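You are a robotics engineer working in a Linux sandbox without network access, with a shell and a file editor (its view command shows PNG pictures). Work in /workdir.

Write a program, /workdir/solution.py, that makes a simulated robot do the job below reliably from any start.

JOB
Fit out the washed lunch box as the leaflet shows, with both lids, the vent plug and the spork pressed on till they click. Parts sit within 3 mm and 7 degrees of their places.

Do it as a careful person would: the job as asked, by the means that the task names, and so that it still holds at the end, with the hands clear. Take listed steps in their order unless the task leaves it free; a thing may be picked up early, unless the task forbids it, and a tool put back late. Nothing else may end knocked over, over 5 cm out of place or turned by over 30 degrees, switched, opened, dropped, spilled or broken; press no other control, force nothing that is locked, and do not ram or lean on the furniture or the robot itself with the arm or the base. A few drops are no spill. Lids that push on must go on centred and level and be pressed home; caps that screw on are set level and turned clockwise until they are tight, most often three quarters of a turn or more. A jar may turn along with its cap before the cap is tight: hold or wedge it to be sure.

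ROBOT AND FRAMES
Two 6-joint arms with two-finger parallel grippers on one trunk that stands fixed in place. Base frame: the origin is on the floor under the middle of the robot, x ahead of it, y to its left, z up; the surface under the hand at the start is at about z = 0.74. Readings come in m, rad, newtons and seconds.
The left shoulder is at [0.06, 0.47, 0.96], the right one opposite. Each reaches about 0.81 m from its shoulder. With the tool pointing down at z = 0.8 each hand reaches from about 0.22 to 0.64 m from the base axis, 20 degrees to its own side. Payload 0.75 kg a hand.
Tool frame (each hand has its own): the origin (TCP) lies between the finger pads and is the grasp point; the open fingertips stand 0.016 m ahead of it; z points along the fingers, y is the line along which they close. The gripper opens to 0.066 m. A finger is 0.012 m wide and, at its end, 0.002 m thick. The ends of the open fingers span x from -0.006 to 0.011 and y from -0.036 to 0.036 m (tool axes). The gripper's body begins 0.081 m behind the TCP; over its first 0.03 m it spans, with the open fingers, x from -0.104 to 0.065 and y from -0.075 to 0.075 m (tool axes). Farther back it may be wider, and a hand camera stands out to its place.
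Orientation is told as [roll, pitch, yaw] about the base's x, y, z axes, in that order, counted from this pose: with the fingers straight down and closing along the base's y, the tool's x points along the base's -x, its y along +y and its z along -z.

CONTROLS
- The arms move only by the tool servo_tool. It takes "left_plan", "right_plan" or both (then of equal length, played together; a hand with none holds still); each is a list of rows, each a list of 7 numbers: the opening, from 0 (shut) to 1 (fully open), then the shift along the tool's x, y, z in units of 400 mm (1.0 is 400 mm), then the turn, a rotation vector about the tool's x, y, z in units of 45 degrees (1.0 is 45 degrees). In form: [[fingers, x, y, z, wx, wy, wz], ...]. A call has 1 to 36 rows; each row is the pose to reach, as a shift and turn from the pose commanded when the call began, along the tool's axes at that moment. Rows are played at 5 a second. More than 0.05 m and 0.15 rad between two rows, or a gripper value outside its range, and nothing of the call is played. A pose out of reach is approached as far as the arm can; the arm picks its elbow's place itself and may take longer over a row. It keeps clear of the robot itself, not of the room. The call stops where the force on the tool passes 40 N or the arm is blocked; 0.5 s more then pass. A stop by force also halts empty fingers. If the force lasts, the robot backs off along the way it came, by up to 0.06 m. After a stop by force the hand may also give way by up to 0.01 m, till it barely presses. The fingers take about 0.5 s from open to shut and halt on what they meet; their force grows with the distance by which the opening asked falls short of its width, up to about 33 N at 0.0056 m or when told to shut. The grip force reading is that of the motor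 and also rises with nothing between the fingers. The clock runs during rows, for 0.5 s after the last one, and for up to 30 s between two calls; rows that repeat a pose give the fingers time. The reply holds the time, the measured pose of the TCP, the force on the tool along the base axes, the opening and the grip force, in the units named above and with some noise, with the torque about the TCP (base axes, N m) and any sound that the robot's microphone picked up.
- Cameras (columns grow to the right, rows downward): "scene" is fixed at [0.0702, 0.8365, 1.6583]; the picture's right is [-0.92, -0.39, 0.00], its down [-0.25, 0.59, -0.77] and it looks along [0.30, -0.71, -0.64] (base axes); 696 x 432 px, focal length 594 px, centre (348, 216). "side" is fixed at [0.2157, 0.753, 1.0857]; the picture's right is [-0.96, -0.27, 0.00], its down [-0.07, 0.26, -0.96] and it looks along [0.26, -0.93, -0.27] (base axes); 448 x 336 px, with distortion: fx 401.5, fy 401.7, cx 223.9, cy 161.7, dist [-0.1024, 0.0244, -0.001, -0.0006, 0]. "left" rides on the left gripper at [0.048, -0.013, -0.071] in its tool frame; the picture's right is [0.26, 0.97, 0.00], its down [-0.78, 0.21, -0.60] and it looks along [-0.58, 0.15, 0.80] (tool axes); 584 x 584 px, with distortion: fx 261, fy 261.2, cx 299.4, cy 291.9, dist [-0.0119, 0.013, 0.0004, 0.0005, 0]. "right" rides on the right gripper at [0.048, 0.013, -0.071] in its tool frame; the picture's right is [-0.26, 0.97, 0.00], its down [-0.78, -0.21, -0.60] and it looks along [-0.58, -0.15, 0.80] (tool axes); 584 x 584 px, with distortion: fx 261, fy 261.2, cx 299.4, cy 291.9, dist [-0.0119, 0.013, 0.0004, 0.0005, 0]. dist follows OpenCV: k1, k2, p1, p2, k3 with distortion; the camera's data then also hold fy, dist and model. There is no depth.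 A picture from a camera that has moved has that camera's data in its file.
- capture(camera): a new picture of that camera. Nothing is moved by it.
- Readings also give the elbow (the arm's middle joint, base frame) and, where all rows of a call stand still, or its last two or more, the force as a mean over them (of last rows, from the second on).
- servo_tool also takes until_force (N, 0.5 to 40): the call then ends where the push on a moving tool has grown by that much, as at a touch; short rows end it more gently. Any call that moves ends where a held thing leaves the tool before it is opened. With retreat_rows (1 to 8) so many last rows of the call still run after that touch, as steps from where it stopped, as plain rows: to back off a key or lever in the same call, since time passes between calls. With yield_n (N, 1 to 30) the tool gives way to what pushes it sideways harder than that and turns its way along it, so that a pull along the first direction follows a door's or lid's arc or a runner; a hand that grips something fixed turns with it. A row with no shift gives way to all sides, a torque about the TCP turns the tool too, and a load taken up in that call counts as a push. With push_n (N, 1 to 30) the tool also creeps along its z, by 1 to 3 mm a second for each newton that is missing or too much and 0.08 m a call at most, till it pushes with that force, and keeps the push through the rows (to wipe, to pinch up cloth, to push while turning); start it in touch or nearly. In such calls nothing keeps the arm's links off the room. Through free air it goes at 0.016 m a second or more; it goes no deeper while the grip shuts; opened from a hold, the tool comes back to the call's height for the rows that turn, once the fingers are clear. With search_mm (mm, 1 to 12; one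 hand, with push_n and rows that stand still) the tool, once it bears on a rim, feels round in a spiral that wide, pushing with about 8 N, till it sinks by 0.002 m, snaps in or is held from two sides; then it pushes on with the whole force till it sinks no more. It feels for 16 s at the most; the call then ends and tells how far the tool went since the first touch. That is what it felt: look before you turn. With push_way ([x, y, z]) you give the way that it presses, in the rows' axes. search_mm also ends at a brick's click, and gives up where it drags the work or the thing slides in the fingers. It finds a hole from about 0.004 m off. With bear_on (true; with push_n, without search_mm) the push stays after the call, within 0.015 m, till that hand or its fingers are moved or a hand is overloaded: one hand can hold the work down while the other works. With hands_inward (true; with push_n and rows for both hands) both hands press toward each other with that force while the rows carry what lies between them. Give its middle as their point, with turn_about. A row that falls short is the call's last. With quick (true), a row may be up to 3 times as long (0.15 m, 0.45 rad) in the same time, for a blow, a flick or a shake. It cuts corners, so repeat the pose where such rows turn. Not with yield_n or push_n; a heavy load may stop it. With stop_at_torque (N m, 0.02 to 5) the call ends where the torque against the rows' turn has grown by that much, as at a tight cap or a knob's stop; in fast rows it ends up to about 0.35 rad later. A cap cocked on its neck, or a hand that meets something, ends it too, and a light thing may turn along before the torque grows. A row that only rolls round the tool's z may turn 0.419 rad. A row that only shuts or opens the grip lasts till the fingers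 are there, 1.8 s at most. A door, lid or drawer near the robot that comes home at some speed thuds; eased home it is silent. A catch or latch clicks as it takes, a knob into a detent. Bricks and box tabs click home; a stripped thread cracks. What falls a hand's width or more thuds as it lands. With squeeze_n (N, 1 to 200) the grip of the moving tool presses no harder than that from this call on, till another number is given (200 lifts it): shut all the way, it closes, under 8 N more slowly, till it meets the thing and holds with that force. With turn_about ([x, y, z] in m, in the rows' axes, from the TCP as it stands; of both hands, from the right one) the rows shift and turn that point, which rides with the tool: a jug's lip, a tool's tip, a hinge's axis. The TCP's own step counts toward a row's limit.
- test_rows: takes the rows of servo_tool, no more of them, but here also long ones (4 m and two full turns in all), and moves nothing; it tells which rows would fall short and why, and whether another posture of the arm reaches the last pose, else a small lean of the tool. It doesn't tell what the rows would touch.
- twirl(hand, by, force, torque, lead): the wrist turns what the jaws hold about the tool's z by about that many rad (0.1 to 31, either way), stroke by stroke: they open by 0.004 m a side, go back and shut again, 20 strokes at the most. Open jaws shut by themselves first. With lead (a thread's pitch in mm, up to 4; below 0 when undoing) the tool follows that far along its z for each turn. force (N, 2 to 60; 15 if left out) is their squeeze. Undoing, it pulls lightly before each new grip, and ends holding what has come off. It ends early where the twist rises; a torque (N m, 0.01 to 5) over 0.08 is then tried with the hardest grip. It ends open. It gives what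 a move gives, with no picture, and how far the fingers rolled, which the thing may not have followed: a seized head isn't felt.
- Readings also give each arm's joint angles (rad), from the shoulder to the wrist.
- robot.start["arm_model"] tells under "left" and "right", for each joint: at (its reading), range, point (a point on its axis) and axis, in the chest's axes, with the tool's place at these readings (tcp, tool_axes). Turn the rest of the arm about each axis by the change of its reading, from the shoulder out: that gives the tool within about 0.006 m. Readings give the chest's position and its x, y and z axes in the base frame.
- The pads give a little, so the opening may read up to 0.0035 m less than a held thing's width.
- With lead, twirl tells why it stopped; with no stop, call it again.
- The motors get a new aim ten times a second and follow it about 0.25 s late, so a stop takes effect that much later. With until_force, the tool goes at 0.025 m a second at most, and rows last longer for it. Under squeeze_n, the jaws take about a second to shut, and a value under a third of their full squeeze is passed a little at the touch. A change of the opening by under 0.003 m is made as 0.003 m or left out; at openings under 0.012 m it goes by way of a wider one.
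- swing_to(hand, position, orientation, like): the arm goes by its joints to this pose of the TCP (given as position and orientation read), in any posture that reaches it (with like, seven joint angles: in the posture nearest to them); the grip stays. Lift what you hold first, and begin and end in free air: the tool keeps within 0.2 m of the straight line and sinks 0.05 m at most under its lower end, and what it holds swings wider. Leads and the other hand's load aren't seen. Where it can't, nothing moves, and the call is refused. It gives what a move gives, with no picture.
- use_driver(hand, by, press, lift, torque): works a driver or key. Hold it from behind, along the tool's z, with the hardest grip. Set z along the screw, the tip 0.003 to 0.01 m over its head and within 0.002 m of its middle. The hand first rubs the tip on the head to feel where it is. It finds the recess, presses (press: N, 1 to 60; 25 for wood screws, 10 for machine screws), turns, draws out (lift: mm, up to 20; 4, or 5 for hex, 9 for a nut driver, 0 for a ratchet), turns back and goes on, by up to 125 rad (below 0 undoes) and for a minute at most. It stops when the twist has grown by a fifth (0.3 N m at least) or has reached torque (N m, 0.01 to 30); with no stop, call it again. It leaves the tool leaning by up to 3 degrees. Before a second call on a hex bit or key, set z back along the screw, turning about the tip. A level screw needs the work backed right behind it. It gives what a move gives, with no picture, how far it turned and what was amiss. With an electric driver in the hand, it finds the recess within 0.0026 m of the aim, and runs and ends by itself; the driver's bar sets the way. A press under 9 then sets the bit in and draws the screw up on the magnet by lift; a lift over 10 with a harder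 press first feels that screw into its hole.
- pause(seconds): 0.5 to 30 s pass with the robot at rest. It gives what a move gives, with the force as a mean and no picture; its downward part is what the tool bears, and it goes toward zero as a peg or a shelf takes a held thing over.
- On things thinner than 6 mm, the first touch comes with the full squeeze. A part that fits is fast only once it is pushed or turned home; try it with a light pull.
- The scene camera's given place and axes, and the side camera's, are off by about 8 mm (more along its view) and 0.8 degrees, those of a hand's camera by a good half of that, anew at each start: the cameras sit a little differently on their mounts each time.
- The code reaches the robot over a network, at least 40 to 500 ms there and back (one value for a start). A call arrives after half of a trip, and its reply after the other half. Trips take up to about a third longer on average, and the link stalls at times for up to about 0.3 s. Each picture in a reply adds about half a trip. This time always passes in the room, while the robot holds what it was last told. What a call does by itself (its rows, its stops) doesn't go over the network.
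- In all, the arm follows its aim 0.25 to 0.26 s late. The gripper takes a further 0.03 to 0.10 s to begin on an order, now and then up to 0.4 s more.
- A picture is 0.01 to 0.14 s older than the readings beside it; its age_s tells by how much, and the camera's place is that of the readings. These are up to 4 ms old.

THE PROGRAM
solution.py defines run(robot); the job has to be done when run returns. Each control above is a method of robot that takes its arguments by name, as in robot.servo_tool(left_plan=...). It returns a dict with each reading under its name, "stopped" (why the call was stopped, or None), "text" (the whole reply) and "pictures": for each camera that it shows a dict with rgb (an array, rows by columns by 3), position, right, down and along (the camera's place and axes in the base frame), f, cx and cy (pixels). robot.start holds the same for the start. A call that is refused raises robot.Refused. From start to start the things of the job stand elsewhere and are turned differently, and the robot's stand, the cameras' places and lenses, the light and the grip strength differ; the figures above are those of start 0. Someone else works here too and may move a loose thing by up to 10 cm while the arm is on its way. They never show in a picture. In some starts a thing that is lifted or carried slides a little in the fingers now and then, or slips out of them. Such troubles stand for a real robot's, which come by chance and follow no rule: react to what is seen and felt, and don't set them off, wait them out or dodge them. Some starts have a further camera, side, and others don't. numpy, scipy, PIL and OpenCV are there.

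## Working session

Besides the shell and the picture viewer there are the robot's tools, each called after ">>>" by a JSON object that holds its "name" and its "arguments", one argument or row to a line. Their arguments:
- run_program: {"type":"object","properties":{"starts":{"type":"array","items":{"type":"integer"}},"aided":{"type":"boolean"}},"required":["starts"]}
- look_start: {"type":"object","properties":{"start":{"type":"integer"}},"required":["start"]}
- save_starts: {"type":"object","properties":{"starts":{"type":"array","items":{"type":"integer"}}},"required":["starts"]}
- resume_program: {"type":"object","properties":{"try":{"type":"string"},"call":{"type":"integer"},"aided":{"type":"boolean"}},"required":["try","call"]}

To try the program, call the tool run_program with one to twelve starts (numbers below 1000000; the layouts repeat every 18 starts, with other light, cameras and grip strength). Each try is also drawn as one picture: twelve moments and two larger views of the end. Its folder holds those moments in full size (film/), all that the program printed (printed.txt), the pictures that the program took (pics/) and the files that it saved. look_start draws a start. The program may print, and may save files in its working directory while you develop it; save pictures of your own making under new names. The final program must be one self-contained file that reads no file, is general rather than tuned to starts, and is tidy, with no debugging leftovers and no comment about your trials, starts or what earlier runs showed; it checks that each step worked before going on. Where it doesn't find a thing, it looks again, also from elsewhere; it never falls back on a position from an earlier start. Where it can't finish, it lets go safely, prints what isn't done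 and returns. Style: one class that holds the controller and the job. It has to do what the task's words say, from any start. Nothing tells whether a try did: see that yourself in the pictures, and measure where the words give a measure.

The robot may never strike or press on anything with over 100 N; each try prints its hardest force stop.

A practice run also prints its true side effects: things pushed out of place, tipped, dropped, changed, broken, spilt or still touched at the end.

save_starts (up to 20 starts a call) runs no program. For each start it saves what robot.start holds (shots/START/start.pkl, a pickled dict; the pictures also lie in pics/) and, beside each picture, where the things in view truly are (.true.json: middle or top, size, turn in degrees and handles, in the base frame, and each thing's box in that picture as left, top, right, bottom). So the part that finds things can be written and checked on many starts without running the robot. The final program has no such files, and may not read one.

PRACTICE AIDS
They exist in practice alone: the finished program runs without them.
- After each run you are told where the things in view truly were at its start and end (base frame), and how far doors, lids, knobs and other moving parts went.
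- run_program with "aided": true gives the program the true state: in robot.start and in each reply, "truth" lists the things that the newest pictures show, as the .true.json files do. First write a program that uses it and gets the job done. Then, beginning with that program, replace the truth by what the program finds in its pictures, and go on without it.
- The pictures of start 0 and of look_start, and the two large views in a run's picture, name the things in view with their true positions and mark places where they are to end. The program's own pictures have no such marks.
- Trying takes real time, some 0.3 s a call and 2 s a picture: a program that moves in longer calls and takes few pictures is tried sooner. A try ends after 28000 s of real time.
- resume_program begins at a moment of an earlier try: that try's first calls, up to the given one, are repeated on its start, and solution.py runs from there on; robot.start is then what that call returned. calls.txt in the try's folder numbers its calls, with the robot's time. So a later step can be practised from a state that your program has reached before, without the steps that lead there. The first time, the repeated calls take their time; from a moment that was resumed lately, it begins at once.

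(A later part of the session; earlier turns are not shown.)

```bash
cd /workdir; cat src/d_survey.py src/e_plan.py
```

```text
    # ------------------------------------------------------------ finding things

    def discover(self, view, name, spread=STANDING):
        """The best fit of a thing anywhere in the picture, or None."""
        model, found = SHAPES[name], []
        mask = np.uint8(self.colour_map(view, model.pieces[0].colour) > 0.5) & (1 - view.fingers)
        _, _, stats, middles = cv2.connectedComponentsWithStats(
            cv2.morphologyEx(mask, cv2.MORPH_CLOSE, np.ones((3, 3), np.uint8)))
        points = model.pieces[0].points
        for foot in (self.fitted[name][2, 3],) if name in self.fitted else FEET.get(name, (0,)):
            spots = self.ground(view, middles, TABLE + foot + points[:, 2].mean())
            scale = view.focal[0] / norm(spots - self.camera(view)[:3, 3], axis=1)
            extent = stats[:, 2:4].max(1) / scale / norm(np.ptp(points, axis=0))
            likely = ((extent > 0.3) & (extent < 1.7) & (stats[:, 4] > 25)
                      & (spots[:, :2] > WORKSPACE[0]).all(1) & (spots[:, :2] < WORKSPACE[1]).all(1))
            for index in sorted(np.flatnonzero(likely[1:]) + 1, key=lambda k: -stats[k, 4])[:6]:
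                for flip in (0, np.pi) if model.symmetry == 360 else (0,):
                    pose = level(*spots[index, :2], TABLE + foot, flip)
                    pose = pose @ frame(position=-points.mean(0) * (1, 1, 0))
                    yaws = np.arange(-90, 90, 10) * DEG if model.symmetry else (0,)
                    fit = self.search(view, name, pose, 0.01 + 0.25 * model.size.max(), yaws, spread)
                    if self.credible(name, fit) and self.stands_free(name, fit.pose):
                        fit.upright = flatten(fit.pose, TABLE + foot)
                        found.append(fit)
        return max(found, key=lambda fit: fit.merit, default=None)

    @staticmethod
    def credible(name, fit):
        return fit.support > 0.55 and fit.count >= (40 if SHAPES[name].size.max() > 0.1 else 12)

    def stands_free(self, name, pose):
        """Rules out the leaflet's pictures, and the box's ring in place of the pot."""
        if self.leaflet is not None and apply(inv(self.leaflet), pose[None, :3, 3])[0, 0] > 0:
            return False
        return name != "pot" or "box" not in self.where or (
            abs(apply(inv(self.where["box"]), pose[None, :3, 3])[0, :2]) > (0.095, 0.06)).any()

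    def find_step(self, views, near, far):
        """The straight line across the table, between near and far, behind which it gets brighter."""
        x, y = np.arange(near, far, 0.002), np.arange(-0.4, 0.35, 0.01)
        points = np.stack(np.broadcast_arrays(x[:, None], y, TABLE), -1)
        shades = []
        for view in views:
            pixels = self.project(view, apply(inv(self.camera(view)), points))
            shade = np.log(self.sample(view.hsv[..., 2].copy(), pixels) + 5)
            unseen = ((pixels < 0) | (pixels > view.image.shape[1::-1])).any(-1) | (self.sample(view.fingers, pixels) > 0)
            shade[unseen] = np.nan
            shades.append(np.clip(shade[4:] - shade[:-4], -0.6, 0.6))
        rise = np.float32(np.nansum(shades, 0) / np.maximum(np.isfinite(shades).sum(0), 1))
        yaws = np.arange(-20, 20.1, 0.5) * DEG
        rows = np.arange(len(rise))[:, None, None] - np.tan(yaws)[:, None] * y / 0.002
        lines = self.sample(rise, np.stack(np.broadcast_arrays(np.arange(len(y)), rows), -1)).reshape(rows.shape)
        row, turned = np.unravel_index(np.maximum(lines - 0.15, 0).sum(-1).argmax(), rows.shape[:2])
        return level(x[row + 2], 0, TABLE, yaws[turned])

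    def viewpoint(self, hand, target, distance, roll=0.0, lean=0.0):
        """A pose from which the camera has the target above the fingers in its picture."""
        toward = np.arctan2(*(target - SHOULDER[hand])[1::-1])
        rolls, leans = np.mgrid[-150:151:15, -10:61:5].reshape(2, -1) * DEG
        poses = (frame(pointing(toward + rolls, leans, toward), target)
                 @ frame(position=(0.14 * distance - 0.048, 0, 0.071 - distance)))
        cost = abs(leans - lean) + 0.4 * abs(rolls - roll) + 30 * np.maximum(0, SAFE_HEIGHT - poses[:, 2, 3])
        cost += 10 * (self.slack(hand, poses) < 0.02) + 10 * (self.gap_to_leaflet(poses) < 0.02)
        return poses[cost.argmin()]

    def gap_to_leaflet(self, poses):
        if self.leaflet is None:
            return np.ones(poses.shape[:-2])
        points = apply(inv(self.leaflet) @ poses, GRIPPER_BODY)
        return (LEAFLET_SLOPE * points[..., 2] - points[..., 0]).min(-1)

    def look_at(self, hand, target, distance, **options):
        self.travel(hand, self.viewpoint(hand, np.asarray(target), distance, **options))
        return self.look(hand)

    def make_way(self, hand):
        """Park the other hand."""
        other = HANDS[hand == "left"]
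        if norm(self.arms[other].goal[:3, 3] - PARKED[other][:3, 3]) > 0.02:
            self.transfer(other, PARKED[other])

    def travel(self, hand, goal):
        self.make_way(hand)
        self.transfer(hand, goal)

    def transfer(self, hand, goal):
        """Go to a pose over the top of everything."""
        start = self.arms[hand].goal
        poses = [raised(pose, SAFE_HEIGHT - pose[2, 3]) for pose in (start, goal) if pose[2, 3] < SAFE_HEIGHT - 0.005]
        self.move(hand, *(self.within_reach(hand, pose) for pose in poses + [goal]))

    def within_reach(self, hand, pose):
        """The pose, drawn toward the shoulder or pushed away from it as far as the joints demand."""
        inward = (SHOULDER[hand] - pose[:3, 3]) * (1, 1, 0)
        shares = np.outer(np.linspace(0, 0.25, 51), (1, -1)).ravel()
        poses = frame(position=np.outer(shares, inward)) @ pose
        return poses[np.argmax(self.slack(hand, poses) > 0)]

    def free_hands(self):
        return [hand for hand in HANDS if not self.arms[hand].held]

    def overview(self, hand, roll=0, lean=15):
        """Pictures of the hand's half of the table."""
        side = np.sign(SHOULDER[hand][1])
        for x, y, own_roll in ((0.35, 0.32, 30), (0.54, 0.3, 15), (0.54, 0.06, 30), (0.35, 0.06, 45)):
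            yield self.look_at(hand, (x, side * y, TABLE), 0.36, roll=side * (own_roll + roll) * DEG, lean=lean * DEG)

    def sweep(self, spot=None):
        """Pictures of a spot, and then of the whole table from ever other sides."""
        hands = self.free_hands()
        if spot is not None:
            hands.sort(key=lambda hand: norm(spot - SHOULDER[hand]))
            for roll in (0, 100, -100):
                yield self.look_at(hands[0], spot, 0.3, roll=roll * DEG)
        for roll, lean in ((0, 15), (-120, 0), (100, 30)):
            for hand in hands:
                yield from self.overview(hand, roll, lean)

    def survey(self):
        """Calibrate both arms on the box, and find everything on the table."""
        views = []
        for hand in HANDS:
            self.transfer(hand, PARKED[hand])
            self.set_opening(hand, FULL_OPENING)
        for hand in HANDS[::-1]:
            views += self.overview(hand)
            self.calibrate_camera(views[-4:])
        for view in views:
            self.sight_box(view)
        if "box" not in self.where and not any(self.sight_box(view) for view in self.sweep()):
            raise RuntimeError("the box is not to be found")
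        close = []
        for hand in HANDS:
            for roll, lean, distance in CALIBRATION_VIEWS:
                close.append(self.look_at(hand, self.where["box"][:3, 3] + (0, 0, 0.03), distance,
                                          roll=roll * DEG, lean=lean * DEG))
                self.sight_box(close[-1])
        self.table_edge = self.find_step(views + close, 0.1, 0.34)
        self.leaflet = self.find_step(views + close, 0.56, 0.82)
        for name in (*SEATS, "rack"):
            fits = [fit for fit in (self.discover(view, name) for view in views) if fit]
            if fits:
                self.lay(name, max(fits, key=lambda fit: fit.merit).upright)
        for name in SEATS:
            if name not in self.where:
                self.locate(name)

    def record(self, name, pose):
        """Note where a thing was found; a fitted one tells where the box is."""
        if name in self.fitted:
            self.where["box"] = pose @ inv(self.fitted[name])
        else:
            self.where[name] = pose

    def lay(self, name, pose):
        """Note where a thing is, and that this is how it rests."""
        self.lying[name] = inv(flatten(pose, TABLE)) @ pose
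        self.record(name, pose)

    def at_rest(self, name):
        """A thing's last known place, at the height and with the tilt at which it rests."""
        lying = self.fitted[name] if name in self.fitted else self.lying.get(name, np.eye(4))
        return flatten(self.scene()[name] @ inv(lying), TABLE) @ lying

    def sight_box(self, view):
        fit = self.search(view, "box", self.where["box"], 0.04, spread=LOOSE) if "box" in self.where else None
        if fit:
            flipped = self.fit(view, "box", fit.pose @ frame(about(2, np.pi)), LOOSE, reaches=(3, 2.5))
            fit = flipped if flipped.count > fit.count + 8 else fit
        if not fit or not self.credible("box", fit):
            fit = self.discover(view, "box", LOOSE)
        if fit:
            seen = inv(self.camera(view)) @ fit.pose
            self.note_box(view, fit)
            self.calibrate()
            self.where["box"] = flatten(self.camera(view) @ seen, TABLE)
        return fit is not None

    def inspect(self, name):
        """Look at a thing from close by, and tell its ends apart."""
        target = self.scene()[name][:3, 3]
        hand = min(self.free_hands(), key=lambda hand: norm(target - SHOULDER[hand]))
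        view = self.look_at(hand, target + (0, 0, 0.02), 0.1 + 0.55 * max(SHAPES[name].size.max(), 0.09))
        fit = self.discover(view, name) if len(FEET.get(name, ())) > 1 else None
        if fit:
            self.lay(name, fit.upright)
        if not self.track(view, name, 0.03):
            return False
        if name in SEATS and name not in self.fitted:
            self.turned_round(view, name)
        return True

    def locate(self, name):
        """Make sure where a thing is; search for it if it is not where it was last seen."""
        last = self.scene().get(name)
        if last is not None and self.inspect(name):
            return
        for view in self.sweep(None if last is None else last[:3, 3]):
            fit = self.discover(view, name)
            if fit:
                self.lay(name, fit.upright)
                if self.inspect(name):
                    return
        raise RuntimeError(f"the {name} is not to be found")

    # ------------------------------------------------------------ planning

    def clearance(self, poses, opening, scene):
        """How far the gripper stays from the things when it comes down to these poses."""
        points, room = gripper(opening)
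        least = (apply(poses, points)[..., 2] - room).min(-1) - TABLE + 0.002
        for name, pose in scene.items():
            if norm(poses[..., :2, 3] - pose[:2, 3], axis=-1).min() > 0.28:
                continue
            local = np.float32(apply(inv(pose) @ poses, points))
            for low, high in SHAPES[name].solids:
                radius = 0 if SHAPES[name].symmetry else high[0]
                x, y = (abs(local[..., k] - (low[k] + high[k]) / 2) - (high[k] - low[k]) / 2 + radius for k in (0, 1))
                beside = np.hypot(np.maximum(x, 0), np.maximum(y, 0)) + np.minimum(np.maximum(x, y), 0) - radius
                least = np.minimum(least, (np.maximum(beside, local[..., 2] - high[2]) - room).min(-1))
        return least

    def crowding(self, poses, opening, scene):
        gap = self.clearance(poses, opening, scene)
        return np.where(gap > 0.5 * MM, 3 * ramp(gap, 6 * MM, 0) ** 2, np.inf)

    def strain(self, hand, poses, lift, grips=np.eye(4)):
        """Cost of tool poses, or of grips on things at these poses, and of lifting from them:
        a stretched arm and a leaning tool are clumsy."""
        wrist = (poses[..., :3, :] @ (grips @ (0, 0, -WRIST_TO_TOOL, 1))[..., None])[..., 0]
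        wrist -= SHOULDER[hand] + self.arms[hand].errors[6:9]
        stretch = np.maximum(norm(wrist, axis=-1), norm(wrist + (0, 0, lift), axis=-1))
        cost = (np.maximum(stretch - 0.56, 0) / 0.015) ** 2 + 12 * (1 + (poses[..., 2, :] * grips[..., 2]).sum(-1))
        return np.where(stretch < 0.6, cost, np.inf)

    def access(self, hand, tools, lift, opening, scene):
        """Cost of coming down to these tool poses."""
        cost = self.strain(hand, tools, lift)
        near = np.isfinite(cost)
        if near.any():
            tools = tools[near]
            joints = self.joints_for(hand, np.array([tools, raised(tools, lift)]))
            free = ((joints > JOINT_LOW) & (joints < JOINT_HIGH)).all((0, 2)) & (self.gap_to_leaflet(tools) > 0.012)
            cost[near] += np.where(free, 0.08 * joints[0, :, 5] ** 2 + self.crowding(tools, opening, scene), np.inf)
        return cost

    def others(self, name):
        return {other: pose for other, pose in self.scene().items() if other != name}

    @staticmethod
    def grips_at(name, pose):
        """Tool poses of each grip on each of a thing's equal turns."""
        return (pose @ SHAPES[name].turns)[:, None] @ HANDLING[name].grips

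    def holder(self, name):
        return next((hand for hand in HANDS if self.arms[hand].held == name), None)

    def pick_cost(self, hand, name):
        arm, how, tools = self.arms[hand], HANDLING[name], self.grips_at(name, self.scene()[name])
        if not arm.held and not self.holder(name):
            return self.access(hand, tools, LIFT, how.width + how.gap, self.others(name))
        cost = np.full(tools.shape[:2], np.inf)
        if arm.held == name:
            cost[0, arm.choice] = 0
        return cost

    def put_cost(self, hand, name, target, lift):
        how = HANDLING[name]
        return self.access(hand, self.grips_at(name, target), lift, how.width + how.release, self.others(name))

    def plan(self, name, target, lift, picks):
        """The best way to take a thing to the target with one grip, or None."""
        plans = []
        for hand, pick in picks.items():
            if np.isfinite(pick).any():
                put = self.put_cost(hand, name, target, lift)
                costs = pick.min(0) + put.min(0)
                best, turns = costs.argmin(), SHAPES[name].turns
                plans.append(SimpleNamespace(
                    hand=hand, cost=costs[best], choice=best, grip=HANDLING[name].grips[best],
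                    source=self.scene()[name] @ turns[pick[:, best].argmin()], turn=turns[put[:, best].argmin()]))
        return min((plan for plan in plans if np.isfinite(plan.cost)), key=lambda plan: plan.cost, default=None)

    def plan_fitting(self, name):
        place = SEATS[name]
        return self.plan(name, raised(self.seat_pose(name), place.drop), place.stops[0] - place.drop, self.picks(name))

    def picks(self, name):
        return {hand: self.pick_cost(hand, name) for hand in HANDS}

    def seat_pose(self, name, box=None):
        """Where a part belongs, with the box where it is or at these poses."""
        host = SEATS[name].host
        if host == "box":
            return (self.where["box"] if box is None else box) @ SEATS[name].pose
        return (self.scene()[host] if box is None else self.seat_pose(host, box)) @ SEATS[name].pose

    @staticmethod
    def apart(name, poses, other, pose):
        """Gap between the footprints of two things, at least."""
        offset = inv(pose) @ poses
        turned, shift = offset[..., :2, :2], offset[..., :2, 3]
        own, theirs = SHAPES[name].size[:2] / 2, SHAPES[other].size[:2] / 2
        along_theirs = abs(shift) - theirs - (abs(turned) @ own if SHAPES[name].symmetry else own)
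        along_own = (abs(np.einsum("...ij,...i->...j", turned, shift)) - own
                     - (theirs @ abs(turned) if SHAPES[other].symmetry else theirs))
        return np.maximum(along_theirs, along_own).max(-1)

    def table_spots(self, name, pitch, half_width, yaws):
        """Poses at which a thing stands well on the table and short of the leaflet."""
        x, y, yaw = (values.ravel() for values in np.meshgrid(
            np.arange(0.24, 0.6, pitch), np.arange(-half_width, half_width, pitch), yaws))
        poses = level(x, y, TABLE, yaw)
        corners = grid((-500, 500), (-500, 500), 0) * SHAPES[name].size
        return poses[(apply(inv(self.table_edge) @ poses, corners)[..., 0].min(-1) > 0.012)
                     & (apply(inv(self.leaflet) @ poses, corners)[..., 0].max(-1) < -0.03)]

    def reach_cost(self, hand, name, poses, lift, crowding=0):
        """Cost of each grip at each of many poses, by the arm's reach alone."""
        grips = SHAPES[name].turns[:, None] @ HANDLING[name].grips
        return np.concatenate([(self.strain(hand, batch[:, None, None], lift, grips) + crowding).min(1)
                               for batch in np.array_split(poses, 1 + len(poses) // 200)])

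    def fitting_cost(self, name, boxes):
        """Cost of fitting a part with the box at each of these poses; a small part may be put down on the way."""
        order = list(SEATS)
        home = level(0, 0)
        scene = {"box": home, **{part: self.seat_pose(part, home) for part in order[:order.index(name)]}}
        tools = self.grips_at(name, raised(self.seat_pose(name, home), SEATS[name].drop))
        crowding = self.crowding(tools, HANDLING[name].width + HANDLING[name].release, scene)
        picks = np.array([pick.min(0) for pick in self.picks(name).values()])[:, None]
        puts = np.array([self.reach_cost(hand, name, self.seat_pose(name, boxes), SEATS[name].stops[0], crowding)
                         for hand in HANDS])
        detour = 4 + min(picks.min(), 10) if name in SMALL_PARTS else 30
        return np.minimum((picks + puts).min((0, 2)), np.minimum(detour + puts.min((0, 2)), 60))

    def rehearse(self, box, in_the_way):
        """Cost of the rest of the job with the box at this pose, with all obstacles and joint limits."""
        future, cost = copy(self), 0
        future.where = {name: pose for name, pose in {**self.where, "box": box}.items() if name not in in_the_way}
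        future.fitted = dict(self.fitted)
        for name in (name for name in SEATS if name not in self.fitted):
            place, seat = SEATS[name], future.seat_pose(name)
            puts = np.array([future.put_cost(hand, name, raised(seat, place.drop), place.stops[0] - place.drop).min(0)
                             for hand in HANDS])
            picks = np.zeros_like(puts) if name in in_the_way else np.array([pick.min(0) for pick in future.picks(name).values()])
            detour = 4 + picks.min() + puts.min() if name in SMALL_PARTS else np.inf
            cost += min((picks + puts).min(), detour, 60)
            future.fitted[name] = inv(box) @ seat
            future.where.pop(name, None)
        return cost

    def work_place(self):
        """Where the box should stand for the arms to reach what is left to do, and the parts in the way."""
        boxes = self.table_spots("box", 0.012, 0.13, np.arange(0, 360, 15) * DEG)
        boxes = np.concatenate([[self.where["box"]], boxes[boxes[:, 0, 3] < 0.5]])
        blocks = {name: self.apart("box", boxes, name, pose) < ROOM.get(name, 0.025)
                  for name, pose in self.where.items() if name != "box"}
        picks = self.picks("box")
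        moving = 3 + sum(np.where(block, 4 if name in SMALL_PARTS else np.inf, 0) for name, block in blocks.items())
        moving[0] = 0
        free = np.flatnonzero(np.isfinite(moving))
        cost = moving[free] + sum(self.fitting_cost(name, boxes[free]) for name in SEATS if name not in self.fitted)
        cost[1:] += np.min([(pick.min(0) + self.reach_cost(hand, "box", boxes[free[1:]], LIFT)).min(1)
                            for hand, pick in picks.items()], 0) / 2
        rehearsed = {}
        while len(rehearsed) < 30 and free[cost.argmin()] not in rehearsed:
            index = free[cost.argmin()]
            in_the_way = [name for name, block in blocks.items() if index and block[index]]
            plan = self.plan("box", boxes[index], LIFT, picks) if index else SimpleNamespace(cost=0)
            exact = moving[index] + plan.cost / 2 + self.rehearse(boxes[index], in_the_way) if plan else 500
            offsets = inv(boxes[index]) @ boxes[free]
            alike = (norm(offsets[:, :2, 3], axis=1) < 0.03) & (abs(yaw_of(offsets)) < 5 * DEG)
            cost[alike] = np.maximum(cost[alike], exact + 0.01 * (free[alike] != index))
            rehearsed[index] = exact, boxes[index] if index else None, in_the_way
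        return min(rehearsed.values(), key=lambda entry: entry[0])[1:]

    def resting_place(self, name, box):
        """A free spot to which a small part can be taken, and from which it can be fitted."""
        yaws = np.arange(0, 180, 30) * DEG if SHAPES[name].symmetry else (0,)
        spots = self.table_spots(name, 0.02, 0.34, yaws)
        scene = list(self.others(name).items()) + [("box", box)]
        gap = np.min([self.apart(name, spots, other, pose) for other, pose in scene], 0)
        spots, cost = spots[gap > 0.028], 3 * ramp(gap[gap > 0.028], 0.06, 0.028)
        picks, seat = self.picks(name), self.seat_pose(name, box)[None]
        rests = {hand: self.reach_cost(hand, name, spots, LIFT) for hand in HANDS}
        cost += np.min([(picks[hand].min(0) + rests[hand]).min(1) for hand in HANDS], 0)
        tidy = 10 * ramp(-HANDLING[name].grips[:, 2, 2], np.cos(15 * DEG), np.cos(40 * DEG))
        onward = [(rests[hand] + tidy + self.reach_cost(hand, name, seat, SEATS[name].stops[0])).min(1) for hand in HANDS]
        cost += np.minimum(np.min(onward, 0), 20) + 3 * norm(spots[:, :2, 3] - self.scene()[name][:2, 3], axis=1)
        for spot in spots[np.argsort(cost)[:20]]:
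            plan = self.plan(name, spot, LIFT, picks)
            if plan:
                return spot, plan
        return None, None

    def rack_cost(self, shift):
        """Cost of taking the dividers out of the rack if it were shifted so."""
        racked = {name: shift @ self.where[name] for name in DIVIDERS if name in self.where}
        scene, cost = {**self.scene(), **racked, "rack": shift @ self.where["rack"]}, 0
        for name, pose in racked.items():
            how, others = HANDLING[name], {other: scene[other] for other in scene if other != name}
            cost += min(40, *(self.access(hand, self.grips_at(name, pose), LIFT, how.width + how.gap, others).min()
                              for hand in HANDS))
        return cost

    def plan_towing(self):
        """How to draw the rack a little nearer by one of its dividers, or None if that gains nothing."""
        plans, still = [], self.rack_cost(np.eye(4))
        around = {name: pose for name, pose in self.where.items() if name not in (*DIVIDERS, "rack")}
        name = min((name for name in DIVIDERS if name in self.where), key=lambda name: self.where[name][0, 3])
        pose, how = self.where[name], HANDLING[name]
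        tilts = np.arange(-8, 9, 2) * DEG
        tools = (self.grips_at(name, pose).reshape(-1, 1, 4, 4) @ frame(position=PAD) @ frame(about(0, tilts))
                 @ frame(position=-PAD))
        picks = {hand: (self.access(hand, tools, LIFT, how.width + how.gap, self.others(name)) + 400 * tilts ** 2).ravel()
                 for hand in self.free_hands()}
        tools = tools.reshape(-1, 4, 4)
        for way, yaw in np.mgrid[-40:41:10, -21:22:7].reshape(2, -1).T * (MM, DEG):
            shift = pose @ level(0, way, 0, yaw) @ inv(pose)
            rack = shift @ self.where["rack"]
            offset = inv(self.rack_home) @ rack
            if (norm(offset[:2, 3]) > 0.042 or abs(yaw_of(offset)) > 22 * DEG or rack[0, 3] > self.where["rack"][0, 3]
                    or any(self.apart("rack", rack, other, place) < 0.008 for other, place in around.items())):
                continue
            gain = still - self.rack_cost(shift) - 20 * abs(way) - 2 * abs(yaw)
            for hand, pick in picks.items() if gain > 3 else ():
                costs = pick + self.access(hand, shift @ tools, LIFT, how.width + how.gap, around)
                plans.append(SimpleNamespace(hand=hand, name=name, grip=inv(pose) @ tools[costs.argmin()],
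                                             way=way, yaw=yaw, cost=0.2 * costs.min() - gain))
        return min((plan for plan in plans if plan.cost < 0), key=lambda plan: plan.cost, default=None)
```

```bash
cd /workdir; cat src/f_hand.py src/g_job.py
```

```text
    # ------------------------------------------------------------ handling

    def track(self, view, name, radius=0.012):
        """Update a thing's pose from a picture, searching within the radius; tells whether it is there."""
        pose = self.at_rest(name)
        fit = unmoved = self.fit(view, name, pose, UNMOVED)
        if radius and (fit.support < 0.9 or fit.count < 80):
            fits = [self.search(view, name, pose, radius)]
            if max(fit.support, fits[0].support) < 0.8:
                fits += [self.fit(view, name, level(x * MM, y * MM, 0) @ pose) for x in (-5, 5) for y in (-5, 5)]
            fit = max([unmoved] + fits, key=lambda fit: fit.merit + 4 * (fit is unmoved))
        self.note("track", name, fit.count, fit.support, step_of(inv(self.scene()[name]) @ fit.pose), fit.doubt, fit.bleed, "" if fit is unmoved else "wide")  #dev
        if not self.credible(name, fit):
            return False
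        self.record(name, fit.pose)
        return True

    def turned_round(self, view, name):
        """Tell the ends of a part apart by where its colour shows; true if they had been mistaken."""
        if SHAPES[name].symmetry != 360 or name == "box":
            return False
        pieces, pose = SHAPES[name].pieces, self.scene()[name]
        flipped = self.fit(view, name, pose @ frame(about(2, np.pi))).pose
        evidence = (2 * ramp(self.colour_map(view, pieces[0].colour, True), 0.1, 0.6) - 1) * (1 - view.fingers)
        scores = [np.sum(evidence * self.paint(view, [apply(inv(self.camera(view)) @ each, piece.points)
                                                      for piece in pieces if piece.colour == pieces[0].colour]))
                  for each in (pose, flipped)]
        self.note("flip", float(scores[0] - scores[1]))  #dev
        if scores[1] < scores[0] + 10:
            return False
        self.record(name, flipped)
        return True

    def check_grip(self, view, jostled=False):
        """Measure how the held thing lies in the fingers; tells whether it has slid or tilted there."""
        arm, tool = self.arms[view.hand], self.true_pose(view.hand, view.joints)
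        pads, believed, fresh = tool @ frame(position=PAD - (0, 0, 0.003)), tool @ inv(arm.grip), not arm.in_view
        if not self.holds(view.hand):
            raise RuntimeError(f"the {arm.held} has slipped out of the fingers")

        def refit(drop, tilt, spread, reaches):
            start = raised(pads, -drop * MM) @ frame(about(1, tilt * DEG))
            fit = self.fit(view, arm.held, start @ inv(pads) @ believed, spread, pivot=start, reaches=reaches)
            fit.merit = fit.count * fit.support * (1 - 0.003 * abs(drop) - 0.005 * abs(tilt) - 0.05 * (drop * tilt != 0))
            return fit

        fit = steady = refit(0, 0, PICKED, (7, 4, 2.5)) if fresh else refit(0, 0, IN_HAND, (3, 2.5))
        if steady.support < 0.8:
            tilts = (0, -4, 4, -8, 8, -14, 14, -22, 22) if jostled or steady.support < 0.4 else (0,)
            best = max((refit(drop, tilt, PICKED if fresh else SLIPPED, (4, 2.5))
                        for drop in (0, 3, 6, 9, 12, -3) for tilt in tilts), key=lambda fit: fit.merit)
            slip = step_of(inv(pads) @ best.pose @ inv(believed) @ pads)
            self.note("  other", best.count, best.support, slip)  #dev
            if (best.support > max(0.7, steady.support + 0.1) and best.count > max(0.75 * arm.in_view, steady.count)
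                    and (fresh or norm(slip[:3]) > 2.5 * MM or abs(slip[4]) > 3 * DEG)):
                fit = best
        self.note("grip", arm.held, steady.count, steady.support, steady.step, steady.bleed, "" if fit is steady else "SLID")  #dev
        if fit.support < 0.25:
            raise RuntimeError(f"the {arm.held} lies askew in the fingers")
        if fit.support > 0.7 and (fresh or fit is not steady):
            spin = 0 if SHAPES[arm.held].symmetry else yaw_of(inv(believed) @ fit.pose)
            arm.grip, arm.in_view = frame(about(2, spin)) @ inv(fit.pose) @ tool, fit.count
        return fit is not steady

    def holds(self, hand):
        return self.reading[hand + "_width"] > 0.8 * MM

    def straddle(self, hand, name, grip, opening):
        """Bring the open fingers down on both sides of a thing; returns the tool's goal."""
        goal = self.where[name] @ grip
        self.travel(hand, raised(goal, SAFE_HEIGHT - goal[2, 3]))
        self.set_opening(hand, opening)
        self.move(hand, raised(goal, LIFT))
        view = self.look(hand)
        if not self.track(view, name) or self.turned_round(view, name):
            raise RuntimeError(f"the {name} does not lie as expected")
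        goal = self.where[name] @ grip
        self.approach(hand, raised(goal, LIFT - 0.012), 2 * MM)
        if not self.lower(hand, goal, 1 * MM) and self.miss(hand)[2] < -0.0035:
            raise RuntimeError(f"the fingers do not get down beside the {name}")
        self.relax(hand)
        return goal

    def pick(self, name, plan):
        hand, arm, how = plan.hand, self.arms[plan.hand], HANDLING[name]
        self.lying[name] = self.lying.get(name, np.eye(4)) @ inv(self.where[name]) @ plan.source
        self.where[name] = plan.source
        goal = self.straddle(hand, name, plan.grip, how.width + how.gap)
        along = (inv(goal) @ self.tool(hand))[:3, 3] * (1, 0, 1)
        width = self.set_opening(hand, 0)
        tilt = turn_of((inv(goal) @ self.tool(hand))[:3, :3])[1]
        self.note("closed", width / MM, np.r_[along], tilt / DEG, self.reading[hand + "_gripper_force"])  #dev
        if abs(width - how.width + MM) > 2 * MM:
            raise RuntimeError(f"the fingers did not close on the {name}")
        arm.held, arm.choice, arm.grip = name, plan.choice, plan.grip @ frame(about(1, tilt), along)
        arm.in_view = 0
        del self.where[name]
        self.rise(hand, LIFT)
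        arm.goal = raised(goal, LIFT)
        self.check_grip(self.look(hand))

    def carry(self, hand, target):
        """Take the held thing, level and over the top of everything, to above the target."""
        arm, shoulder = self.arms[hand], SHOULDER[hand]
        start, goal = arm.goal, target @ arm.grip
        height = max(SAFE_HEIGHT - 0.02, goal[2, 3] + 0.012)
        first, last = (self.joints_for(hand, pose) for pose in (start, goal))
        swing = yaw_of(target @ inv(start @ inv(arm.grip)))
        rough = (last - first)[0] - (last - first)[5]
        swing = rough + wrap(swing - rough)
        share = np.linspace(0, 1, 4 + int(abs(swing) / 0.2))
        ends = [complex(*(pose[:2, 3] - shoulder[:2])) for pose in (start, goal)]
        spots = ends[0] * (ends[1] / ends[0]) ** share
        poses = frame(about(2, swing * (share - 1)) @ goal[:3, :3],
                      np.c_[spots.real + shoulder[0], spots.imag + shoulder[1], np.full(len(share), height)])
        self.make_way(hand)
        self.move(hand, *(self.within_reach(hand, pose) for pose in poses))

    def track_veiled_box(self, view, afresh):
        """Update the box's pose from its outline, which shows faintly through the held lid."""
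        seen_from, box = inv(self.camera(view)) @ self.scene()["lid"], flatten(self.where["box"], TABLE)
        opaque = self.paint(view, [apply(seen_from, piece.points) for piece in SHAPES["lid"].pieces])
        view.fingers = view.fingers | cv2.dilate(opaque, np.ones((21, 21), np.uint8))
        shifts = (0, -5 * MM, 5 * MM) if afresh else (0,)
        fit = max((self.fit_pieces(view, VEILED_BOX, box @ level(x, y, 0), STANDING if afresh else UNMOVED,
                                   self.others("box"), reaches=(8 if afresh else 4, 4, 2.5))
                   for x in shifts for y in shifts), key=lambda fit: fit.merit)
        self.note("veiled", fit.count, fit.support, step_of(inv(self.where["box"]) @ fit.pose), fit.doubt, fit.bleed)  #dev
        if not self.credible("box", fit) or fit.doubt[:2].max() > 0.6 * MM:
            return False
        self.where["box"] = fit.pose
        return True

    def beacon(self):
        """The thing by which the box is located."""
        return "lid" if "lid" in self.fitted else "box"

    def sight(self, hand, afresh=False, jostled=False):
        """Look at the held part and its host; tells whether the part has slid in the fingers.
        Close to its place the part may hide the host."""
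        view, name = self.look(hand), self.arms[hand].held
        slid, host = self.check_grip(view, jostled), self.beacon()
        close = (self.scene()[name] - self.seat_pose(name))[2, 3] < SEATS[name].stops[0] - 0.008
        if name == "lid":
            seen = close or self.track_veiled_box(view, afresh) or not afresh
        else:
            seen = self.track(view, host, 0 if close else 0.03 if afresh else 0.012) or close
        if not seen:
            raise RuntimeError(f"the {host} is not where it was")
        return slid

    def line_up(self, hand, offset, height, tolerance, jostled=False):
        """Hold the part at this height over its place, as the camera sees the two."""
        arm = self.arms[hand]
        for _ in range(4):
            self.approach(hand, raised(self.seat_pose(arm.held) @ offset, height) @ arm.grip, tolerance)
            self.sight(hand, jostled=jostled)
            arm.goal = raised(self.seat_pose(arm.held) @ offset, height) @ arm.grip
            miss = self.miss(hand)
            self.note("line up", height / MM, miss)  #dev
            if norm(miss[:2]) < 2.5 * tolerance and norm(miss[3:]) < 3 * DEG:
                self.lower(hand, arm.goal, tolerance)
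                return
        raise RuntimeError(f"the {arm.held} does not line up with its place")

    def height_over_seat(self, hand):
        """How far the highest point of the held part's underside is above its place."""
        name = self.arms[hand].held
        corners = grid((-500, 500), (-500, 500), 0) * SHAPES[name].size
        return apply(inv(self.seat_pose(name)) @ self.scene()[name], corners)[:, 2].max()

    def slide_in(self, hand, offset, jostled):
        """Bring the part down to its place, looking on the way; tells whether it got there."""
        arm, place = self.arms[hand], SEATS[self.arms[hand].held]

        def goal(height, skew=0.0):
            return raised(self.seat_pose(arm.held) @ offset @ frame(about(2, skew)), height) @ arm.grip

        if place.skew:
            skew = max((-place.skew, place.skew), key=lambda skew: self.slack(hand, goal(place.stops[0], skew)))
            self.line_up(hand, offset @ frame(about(2, skew)), place.stops[0], 1 * MM, jostled)
            if not self.lower(hand, goal(place.stops[1], skew), 1 * MM, 0.005) or self.sight(hand):
                return False
            self.move(hand, goal(place.stops[1]))
            if self.sight(hand):
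                return False
            self.lower(hand, goal(place.stops[1]), 0.6 * MM, 0.003)
            if self.lower(hand, goal(0.03), 1.5 * MM, 0.003):
                self.lower(hand, goal(place.drop or -0.008), 3 * MM, 0.005)
        else:
            self.line_up(hand, offset, place.stops[0], 1.5 * MM, jostled)
            self.line_up(hand, offset, place.stops[1], 0.7 * MM)
            self.lower(hand, goal(-0.008), 3 * MM, 0.003)
            self.check_grip(self.look(hand), jostled=True)
        self.note("sunk", self.height_over_seat(hand) / MM, step_of(inv(self.seat_pose(arm.held) @ offset) @ self.scene()[arm.held]))  #dev
        return self.height_over_seat(hand) < place.within

    def press(self, hand, most):
        """Push straight down, harder and harder, till it clicks."""
        arm, snaps, start = self.arms[hand], self.snaps, self.tool(hand)[2, 3]
        give = -jacobian(hand, self.joints(hand), self.working_point(hand))[2] / STIFFNESS
        for _ in range(14):
            wanted = most - self.reading[hand + "_wrist_force"][2]
            if self.snaps > snaps or wanted < 1 or self.tool(hand)[2, 3] < start - 0.005:
                break
            if not self.follow(hand, [arm.aim + min(wanted, 5) * give]):
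                break
            self.note("  press", self.miss(hand), self.reading[hand + "_wrist_force"])  #dev

    def release(self, hand, gently=False):
        """Let go and draw the hand up; returns where the thing was left. A part that was pressed
        and has not clicked is let go gently, or it would spring out."""
        arm, how = self.arms[hand], HANDLING[self.arms[hand].held]
        self.relax(hand)
        pose = arm.goal @ inv(arm.grip)
        arm.held = arm.grip = None
        if gently:
            self.rise(hand, 0.0015)
            self.note("  eased", self.miss(hand), self.reading[hand + "_wrist_force"])  #dev
            self.set_opening(hand, 0, squeeze_n=1.5)
            self.note("  loosened", self.miss(hand), self.reading[hand + "_wrist_force"], self.reading[hand + "_gripper_force"], self.reading[hand + "_width"] / MM)  #dev
        self.set_opening(hand, how.width + how.release, squeeze_n=200)
        self.rise(hand, 0.045)
        arm.goal = raised(arm.goal, 0.045)
        return pose

    def push_home(self, name):
        """Press with the shut fingertips on the top of a part that has entered its place."""
        tools = self.scene()[name] @ PRESSING[name]
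        costs = {hand: self.access(hand, tools, LIFT, 0, self.others(name)) + 8 * ramp(-tools[:, 2, 2], 1, 0.7)
                 + 0.2 * norm(tools - self.arms[hand].goal, axis=(1, 2)) for hand in self.free_hands()}
        hand = min(costs, key=lambda hand: costs[hand].min())
        if np.isinf(costs[hand].min()):
            raise RuntimeError(f"the {name} cannot be pressed")
        arm, spot, snaps = self.arms[hand], PRESSING[name][costs[hand].argmin()], self.snaps
        self.set_opening(hand, 0)
        self.travel(hand, raised(self.scene()[name] @ spot, LIFT))
        if not self.track(self.look(hand), self.beacon()):
            raise RuntimeError(f"the {self.beacon()} is not where it was")
        goal = self.scene()[name] @ spot
        self.approach(hand, raised(goal, 0.009), 1 * MM)
        self.lower(hand, raised(goal, -0.008 - SEATS[name].drop), 3 * MM, 0.003)
        self.press(hand, 38 if SEATS[name].clicks else 10)
        self.relax(hand)
        self.rise(hand, LIFT)
        arm.goal = raised(goal, LIFT)
        if self.snaps > snaps:
            self.clicked.add(name)

    def insert(self, hand, name, turned):
        arm, place, snaps = self.arms[hand], SEATS[name], self.snaps
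        for attempt, (x, y) in enumerate(((0, 0), (0, 0), (0, 1.5), (0, -1.5), (1.5, 0), (-1.5, 0))):
            if not attempt or name == "lid":
                hover = raised(self.seat_pose(name) @ turned, place.stops[0])
                aside = 0.04 * (hover @ arm.grip)[:3, 0] * (1, 1, 0) * (name == "lid")
                self.carry(hand, frame(position=aside) @ hover)
                self.sight(hand, afresh=True, jostled=attempt > 0)
            if self.slide_in(hand, level(x * MM, y * MM, 0) @ turned, attempt > 0) or self.snaps > snaps:
                break
            self.note("BLOCKED")  #dev
            self.rise(hand, place.stops[0] + 0.008 - (self.scene()[name] - self.seat_pose(name))[2, 3])
        else:
            raise RuntimeError(f"the {name} does not go into its place")
        if place.clicks and self.snaps == snaps:
            self.press(hand, 26)
        self.release(hand, gently=place.clicks and self.snaps == snaps)
        self.fitted[name] = inv(self.where["box"]) @ self.seat_pose(name)
        if self.snaps > snaps:
            self.clicked.add(name)
        self.note("snaps", self.snaps - snaps)  #dev

    def measure(self, name, roll=0.0):
        """Look how a part lies in its place; tells whether it is there. A divider, which may have
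        jammed in its guides, is looked at from the side."""
        seat, jams = self.seat_pose(name), [(0, 0)]
        target = seat[:3, 3] + (0, 0, 0.03)
        hand = min(self.free_hands(), key=lambda hand: norm(target - self.arms[hand].goal[:3, 3]))
        if name in DIVIDERS:
            outward = target - SHOULDER[hand]
            target = target - 0.08 * np.sign(outward @ seat[:3, 1]) * np.cos(roll) * seat[:3, 1]
            roll = wrap(2 * (yaw_of(seat) - np.arctan2(outward[1], outward[0]))) / 2
            jams += [(height, tilt) for height in (3, 6, 9, 12, 16) for tilt in (0, -5, 5)]
        view = self.look_at(hand, target, 0.17, roll=roll)
        if not self.track(view, self.beacon(), 0.03):
            raise RuntimeError(f"the {self.beacon()} is not where it was")
        seat = self.seat_pose(name)
        fits = [self.fit(view, name, raised(seat, height * MM) @ frame(about(1, tilt * DEG)),
                         GUIDED if name in DIVIDERS else SEATED, reaches=(4, 3, 2.5)) for height, tilt in jams]
        if name not in DIVIDERS:
            fits.append(self.search(view, name, seat, 0.015, spread=SEATED * (4, 4, 1, 1, 1, 3)))
        fit = max(fits, key=lambda fit: fit.merit * (1.15 if fit is fits[0] else 1))
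        self.note("measure", name, fits[0].count, fits[0].support, fit.count, fit.support, step_of(inv(seat) @ fit.pose), fit.doubt)  #dev
        if fit.support < 0.4 or fit.count < 12:
            return False
        if name not in self.clicked:
            self.fitted[name] = inv(self.where["box"]) @ fit.pose
        return True

    def is_near_seat(self, name, shift, height, angle):
        """Whether a part is within this shift, height and angle of its place."""
        offsets = inv(self.seat_pose(name) @ SHAPES[name].turns) @ self.scene()[name]
        twist = abs(yaw_of(offsets)).min() if SHAPES[name].symmetry else 0
        return (norm(offsets[0, :2, 3]) < shift and abs(offsets[0, 2, 3]) < height
                and np.hypot(twist, lean_of(offsets[0])) < angle)

    def shift(self, name, target, plan):
        """Take a thing to another place on the table."""
        hand, arm = plan.hand, self.arms[plan.hand]
        self.pick(name, plan)
        self.carry(hand, target @ plan.turn)
        self.check_grip(self.look(hand))
        goal = target @ plan.turn @ arm.grip
        self.approach(hand, raised(goal, 0.008), 2 * MM)
        self.lower(hand, raised(goal, -0.008), 4 * MM, 0.003)
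        self.lay(name, flatten(self.release(hand), TABLE))
        return self.track(self.look(hand), name)

    def tow(self, plan):
        """Draw the rack along by a divider that stands between its pegs."""
        hand, arm, how = plan.hand, self.arms[plan.hand], HANDLING[plan.name]
        self.straddle(hand, plan.name, plan.grip, how.width + how.gap)
        start = self.where[plan.name]
        width = self.set_opening(hand, 0)
        self.note("tow", width / MM, plan.way / MM, plan.yaw / DEG)  #dev
        if self.holds(hand):
            self.rise(hand, 0.004)
            for share in (0.25, 0.5, 0.75, 1):
                self.move(hand, start @ level(0, share * plan.way, 0.004, share * plan.yaw) @ plan.grip)
                self.note("  towed", self.miss(hand), self.reading[hand + "_wrist_force"])  #dev
            self.lower(hand, raised(arm.goal, -0.004), 4 * MM, 0.003)
            shift = flatten(self.tool(hand) @ inv(plan.grip), start[2, 3]) @ inv(start)
            self.where.update({name: shift @ self.where[name] for name in (*DIVIDERS, "rack") if name in self.where})
        self.relax(hand)
        self.set_opening(hand, how.width + how.gap)
        self.rise(hand, LIFT)
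        arm.goal = raised(arm.goal, LIFT)

    # ------------------------------------------------------------ the job

    def bring_rack_in_reach(self):
        for _ in range(2):
            if "rack" not in self.where or self.rack_cost(np.eye(4)) < 5:
                return
            for name in ("rack", *DIVIDERS):
                if name in self.where:
                    self.locate(name)
            self.rack_home = self.where["rack"] if self.rack_home is None else self.rack_home
            plan = self.plan_towing()
            if not plan:
                return
            self.tow(plan)

    def put_aside(self, name, box):
        """Take a small part to a spot that is handy for fitting it, and clear of the box's place."""
        self.locate(name)
        spot, plan = self.resting_place(name, box)
        if not plan:
            raise RuntimeError(f"there is no way to move the {name}")
        self.shift(name, spot, plan)

    def arrange(self):
        """Bring the rack and the box to where the arms can work with them."""
        self.bring_rack_in_reach()
        place, in_the_way = self.work_place()
        if place is None:
            return
        for name in in_the_way:
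            self.put_aside(name, place)
        self.locate("box")
        plan = self.plan("box", place, LIFT, self.picks("box"))
        if not plan:
            raise RuntimeError("the box is out of reach")
        self.shift("box", place, plan)

    def prepare(self, name):
        """Plan how to fit a part, moving it or the box first where that is needed."""
        plan = self.plan_fitting(name)
        if name in SMALL_PARTS and not self.holder(name) and (not plan or plan.cost > 6):
            self.put_aside(name, self.where["box"])
            plan = self.plan_fitting(name)
        if not plan:
            self.arrange()
            plan = self.plan_fitting(name)
        if not plan:
            raise RuntimeError(f"the {name} is out of reach")
        return plan

    def sits(self, name):
        return name in self.clicked if SEATS[name].clicks else self.is_near_seat(name, 2.5 * MM, 2.5 * MM, 5 * DEG)

    def has_entered(self, name):
        return name in PRESSING and self.is_near_seat(name, 3.5 * MM, SEATS[name].within + 2 * MM, 10 * DEG)

    def fit_part(self, name):
        """Put a part in, press it home where that is needed, and see that it sits."""
        if name not in self.fitted and not self.holder(name):
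            self.locate(name)
            if self.sits(name) or self.has_entered(name):
                self.fitted[name] = inv(self.where["box"]) @ self.where.pop(name)
        if name not in self.fitted:
            plan = self.prepare(name)
            self.note("=====", name, plan.hand, plan.cost, np.degrees(np.arcsin(plan.grip[2, 0])))  #dev
            if not self.holder(name):
                self.pick(name, plan)
            self.insert(plan.hand, name, plan.turn)
        for pushes in range(3):
            if not (self.measure(name) or self.measure(name, np.pi) or name in self.clicked):
                break
            if self.sits(name):
                self.fitted[name] = inv(self.where["box"]) @ self.seat_pose(name)
                self.done.append(name)
                return
            if pushes == 2 or not self.has_entered(name):
                break
            self.push_home(name)
        self.lay(name, self.where["box"] @ self.fitted.pop(name))
        raise RuntimeError(f"the {name} does not sit in its place")

    def recover(self):
        """After a setback, free the hands that hold nothing properly, go up, and look for the box."""
        for hand, arm in self.arms.items():
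            if arm.held and not self.holds(hand):
                name, arm.held = arm.held, None
                self.lay(name, flatten(self.tool(hand) @ inv(arm.grip), TABLE))
            if not arm.held:
                self.set_opening(hand, min(self.reading[hand + "_width"] + 0.01, FULL_OPENING))
            if self.tool(hand)[2, 3] < SAFE_HEIGHT - 0.04:
                self.rise(hand, 0.04)
                arm.goal = self.tool(hand)
        self.locate(self.beacon())

    def persist(self, step, *arguments):
        for attempt in range(7):
            try:
                if attempt:
                    self.recover()
                return step(*arguments)
            except (RuntimeError, self.robot.Refused) as setback:
                print(f"Setback: {setback}")
                if "is not to be found" in str(setback): raise  #dev
        raise RuntimeError("too many setbacks")

    def run(self):
        try:
            self.survey()
            self.stage("survey")  #dev
            self.persist(self.arrange)
            self.stage("arrange")  #dev
            for name in SEATS:
                self.persist(self.fit_part, name)
                self.stage(name)  #dev
            print("The lunch box is fitted out.")
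        except (RuntimeError, self.robot.Refused) as trouble:
            print(f"Given up, {trouble}. Not done:", ", ".join(name for name in SEATS if name not in self.done))
        for hand in HANDS:
            self.transfer(hand, PARKED[hand])
```

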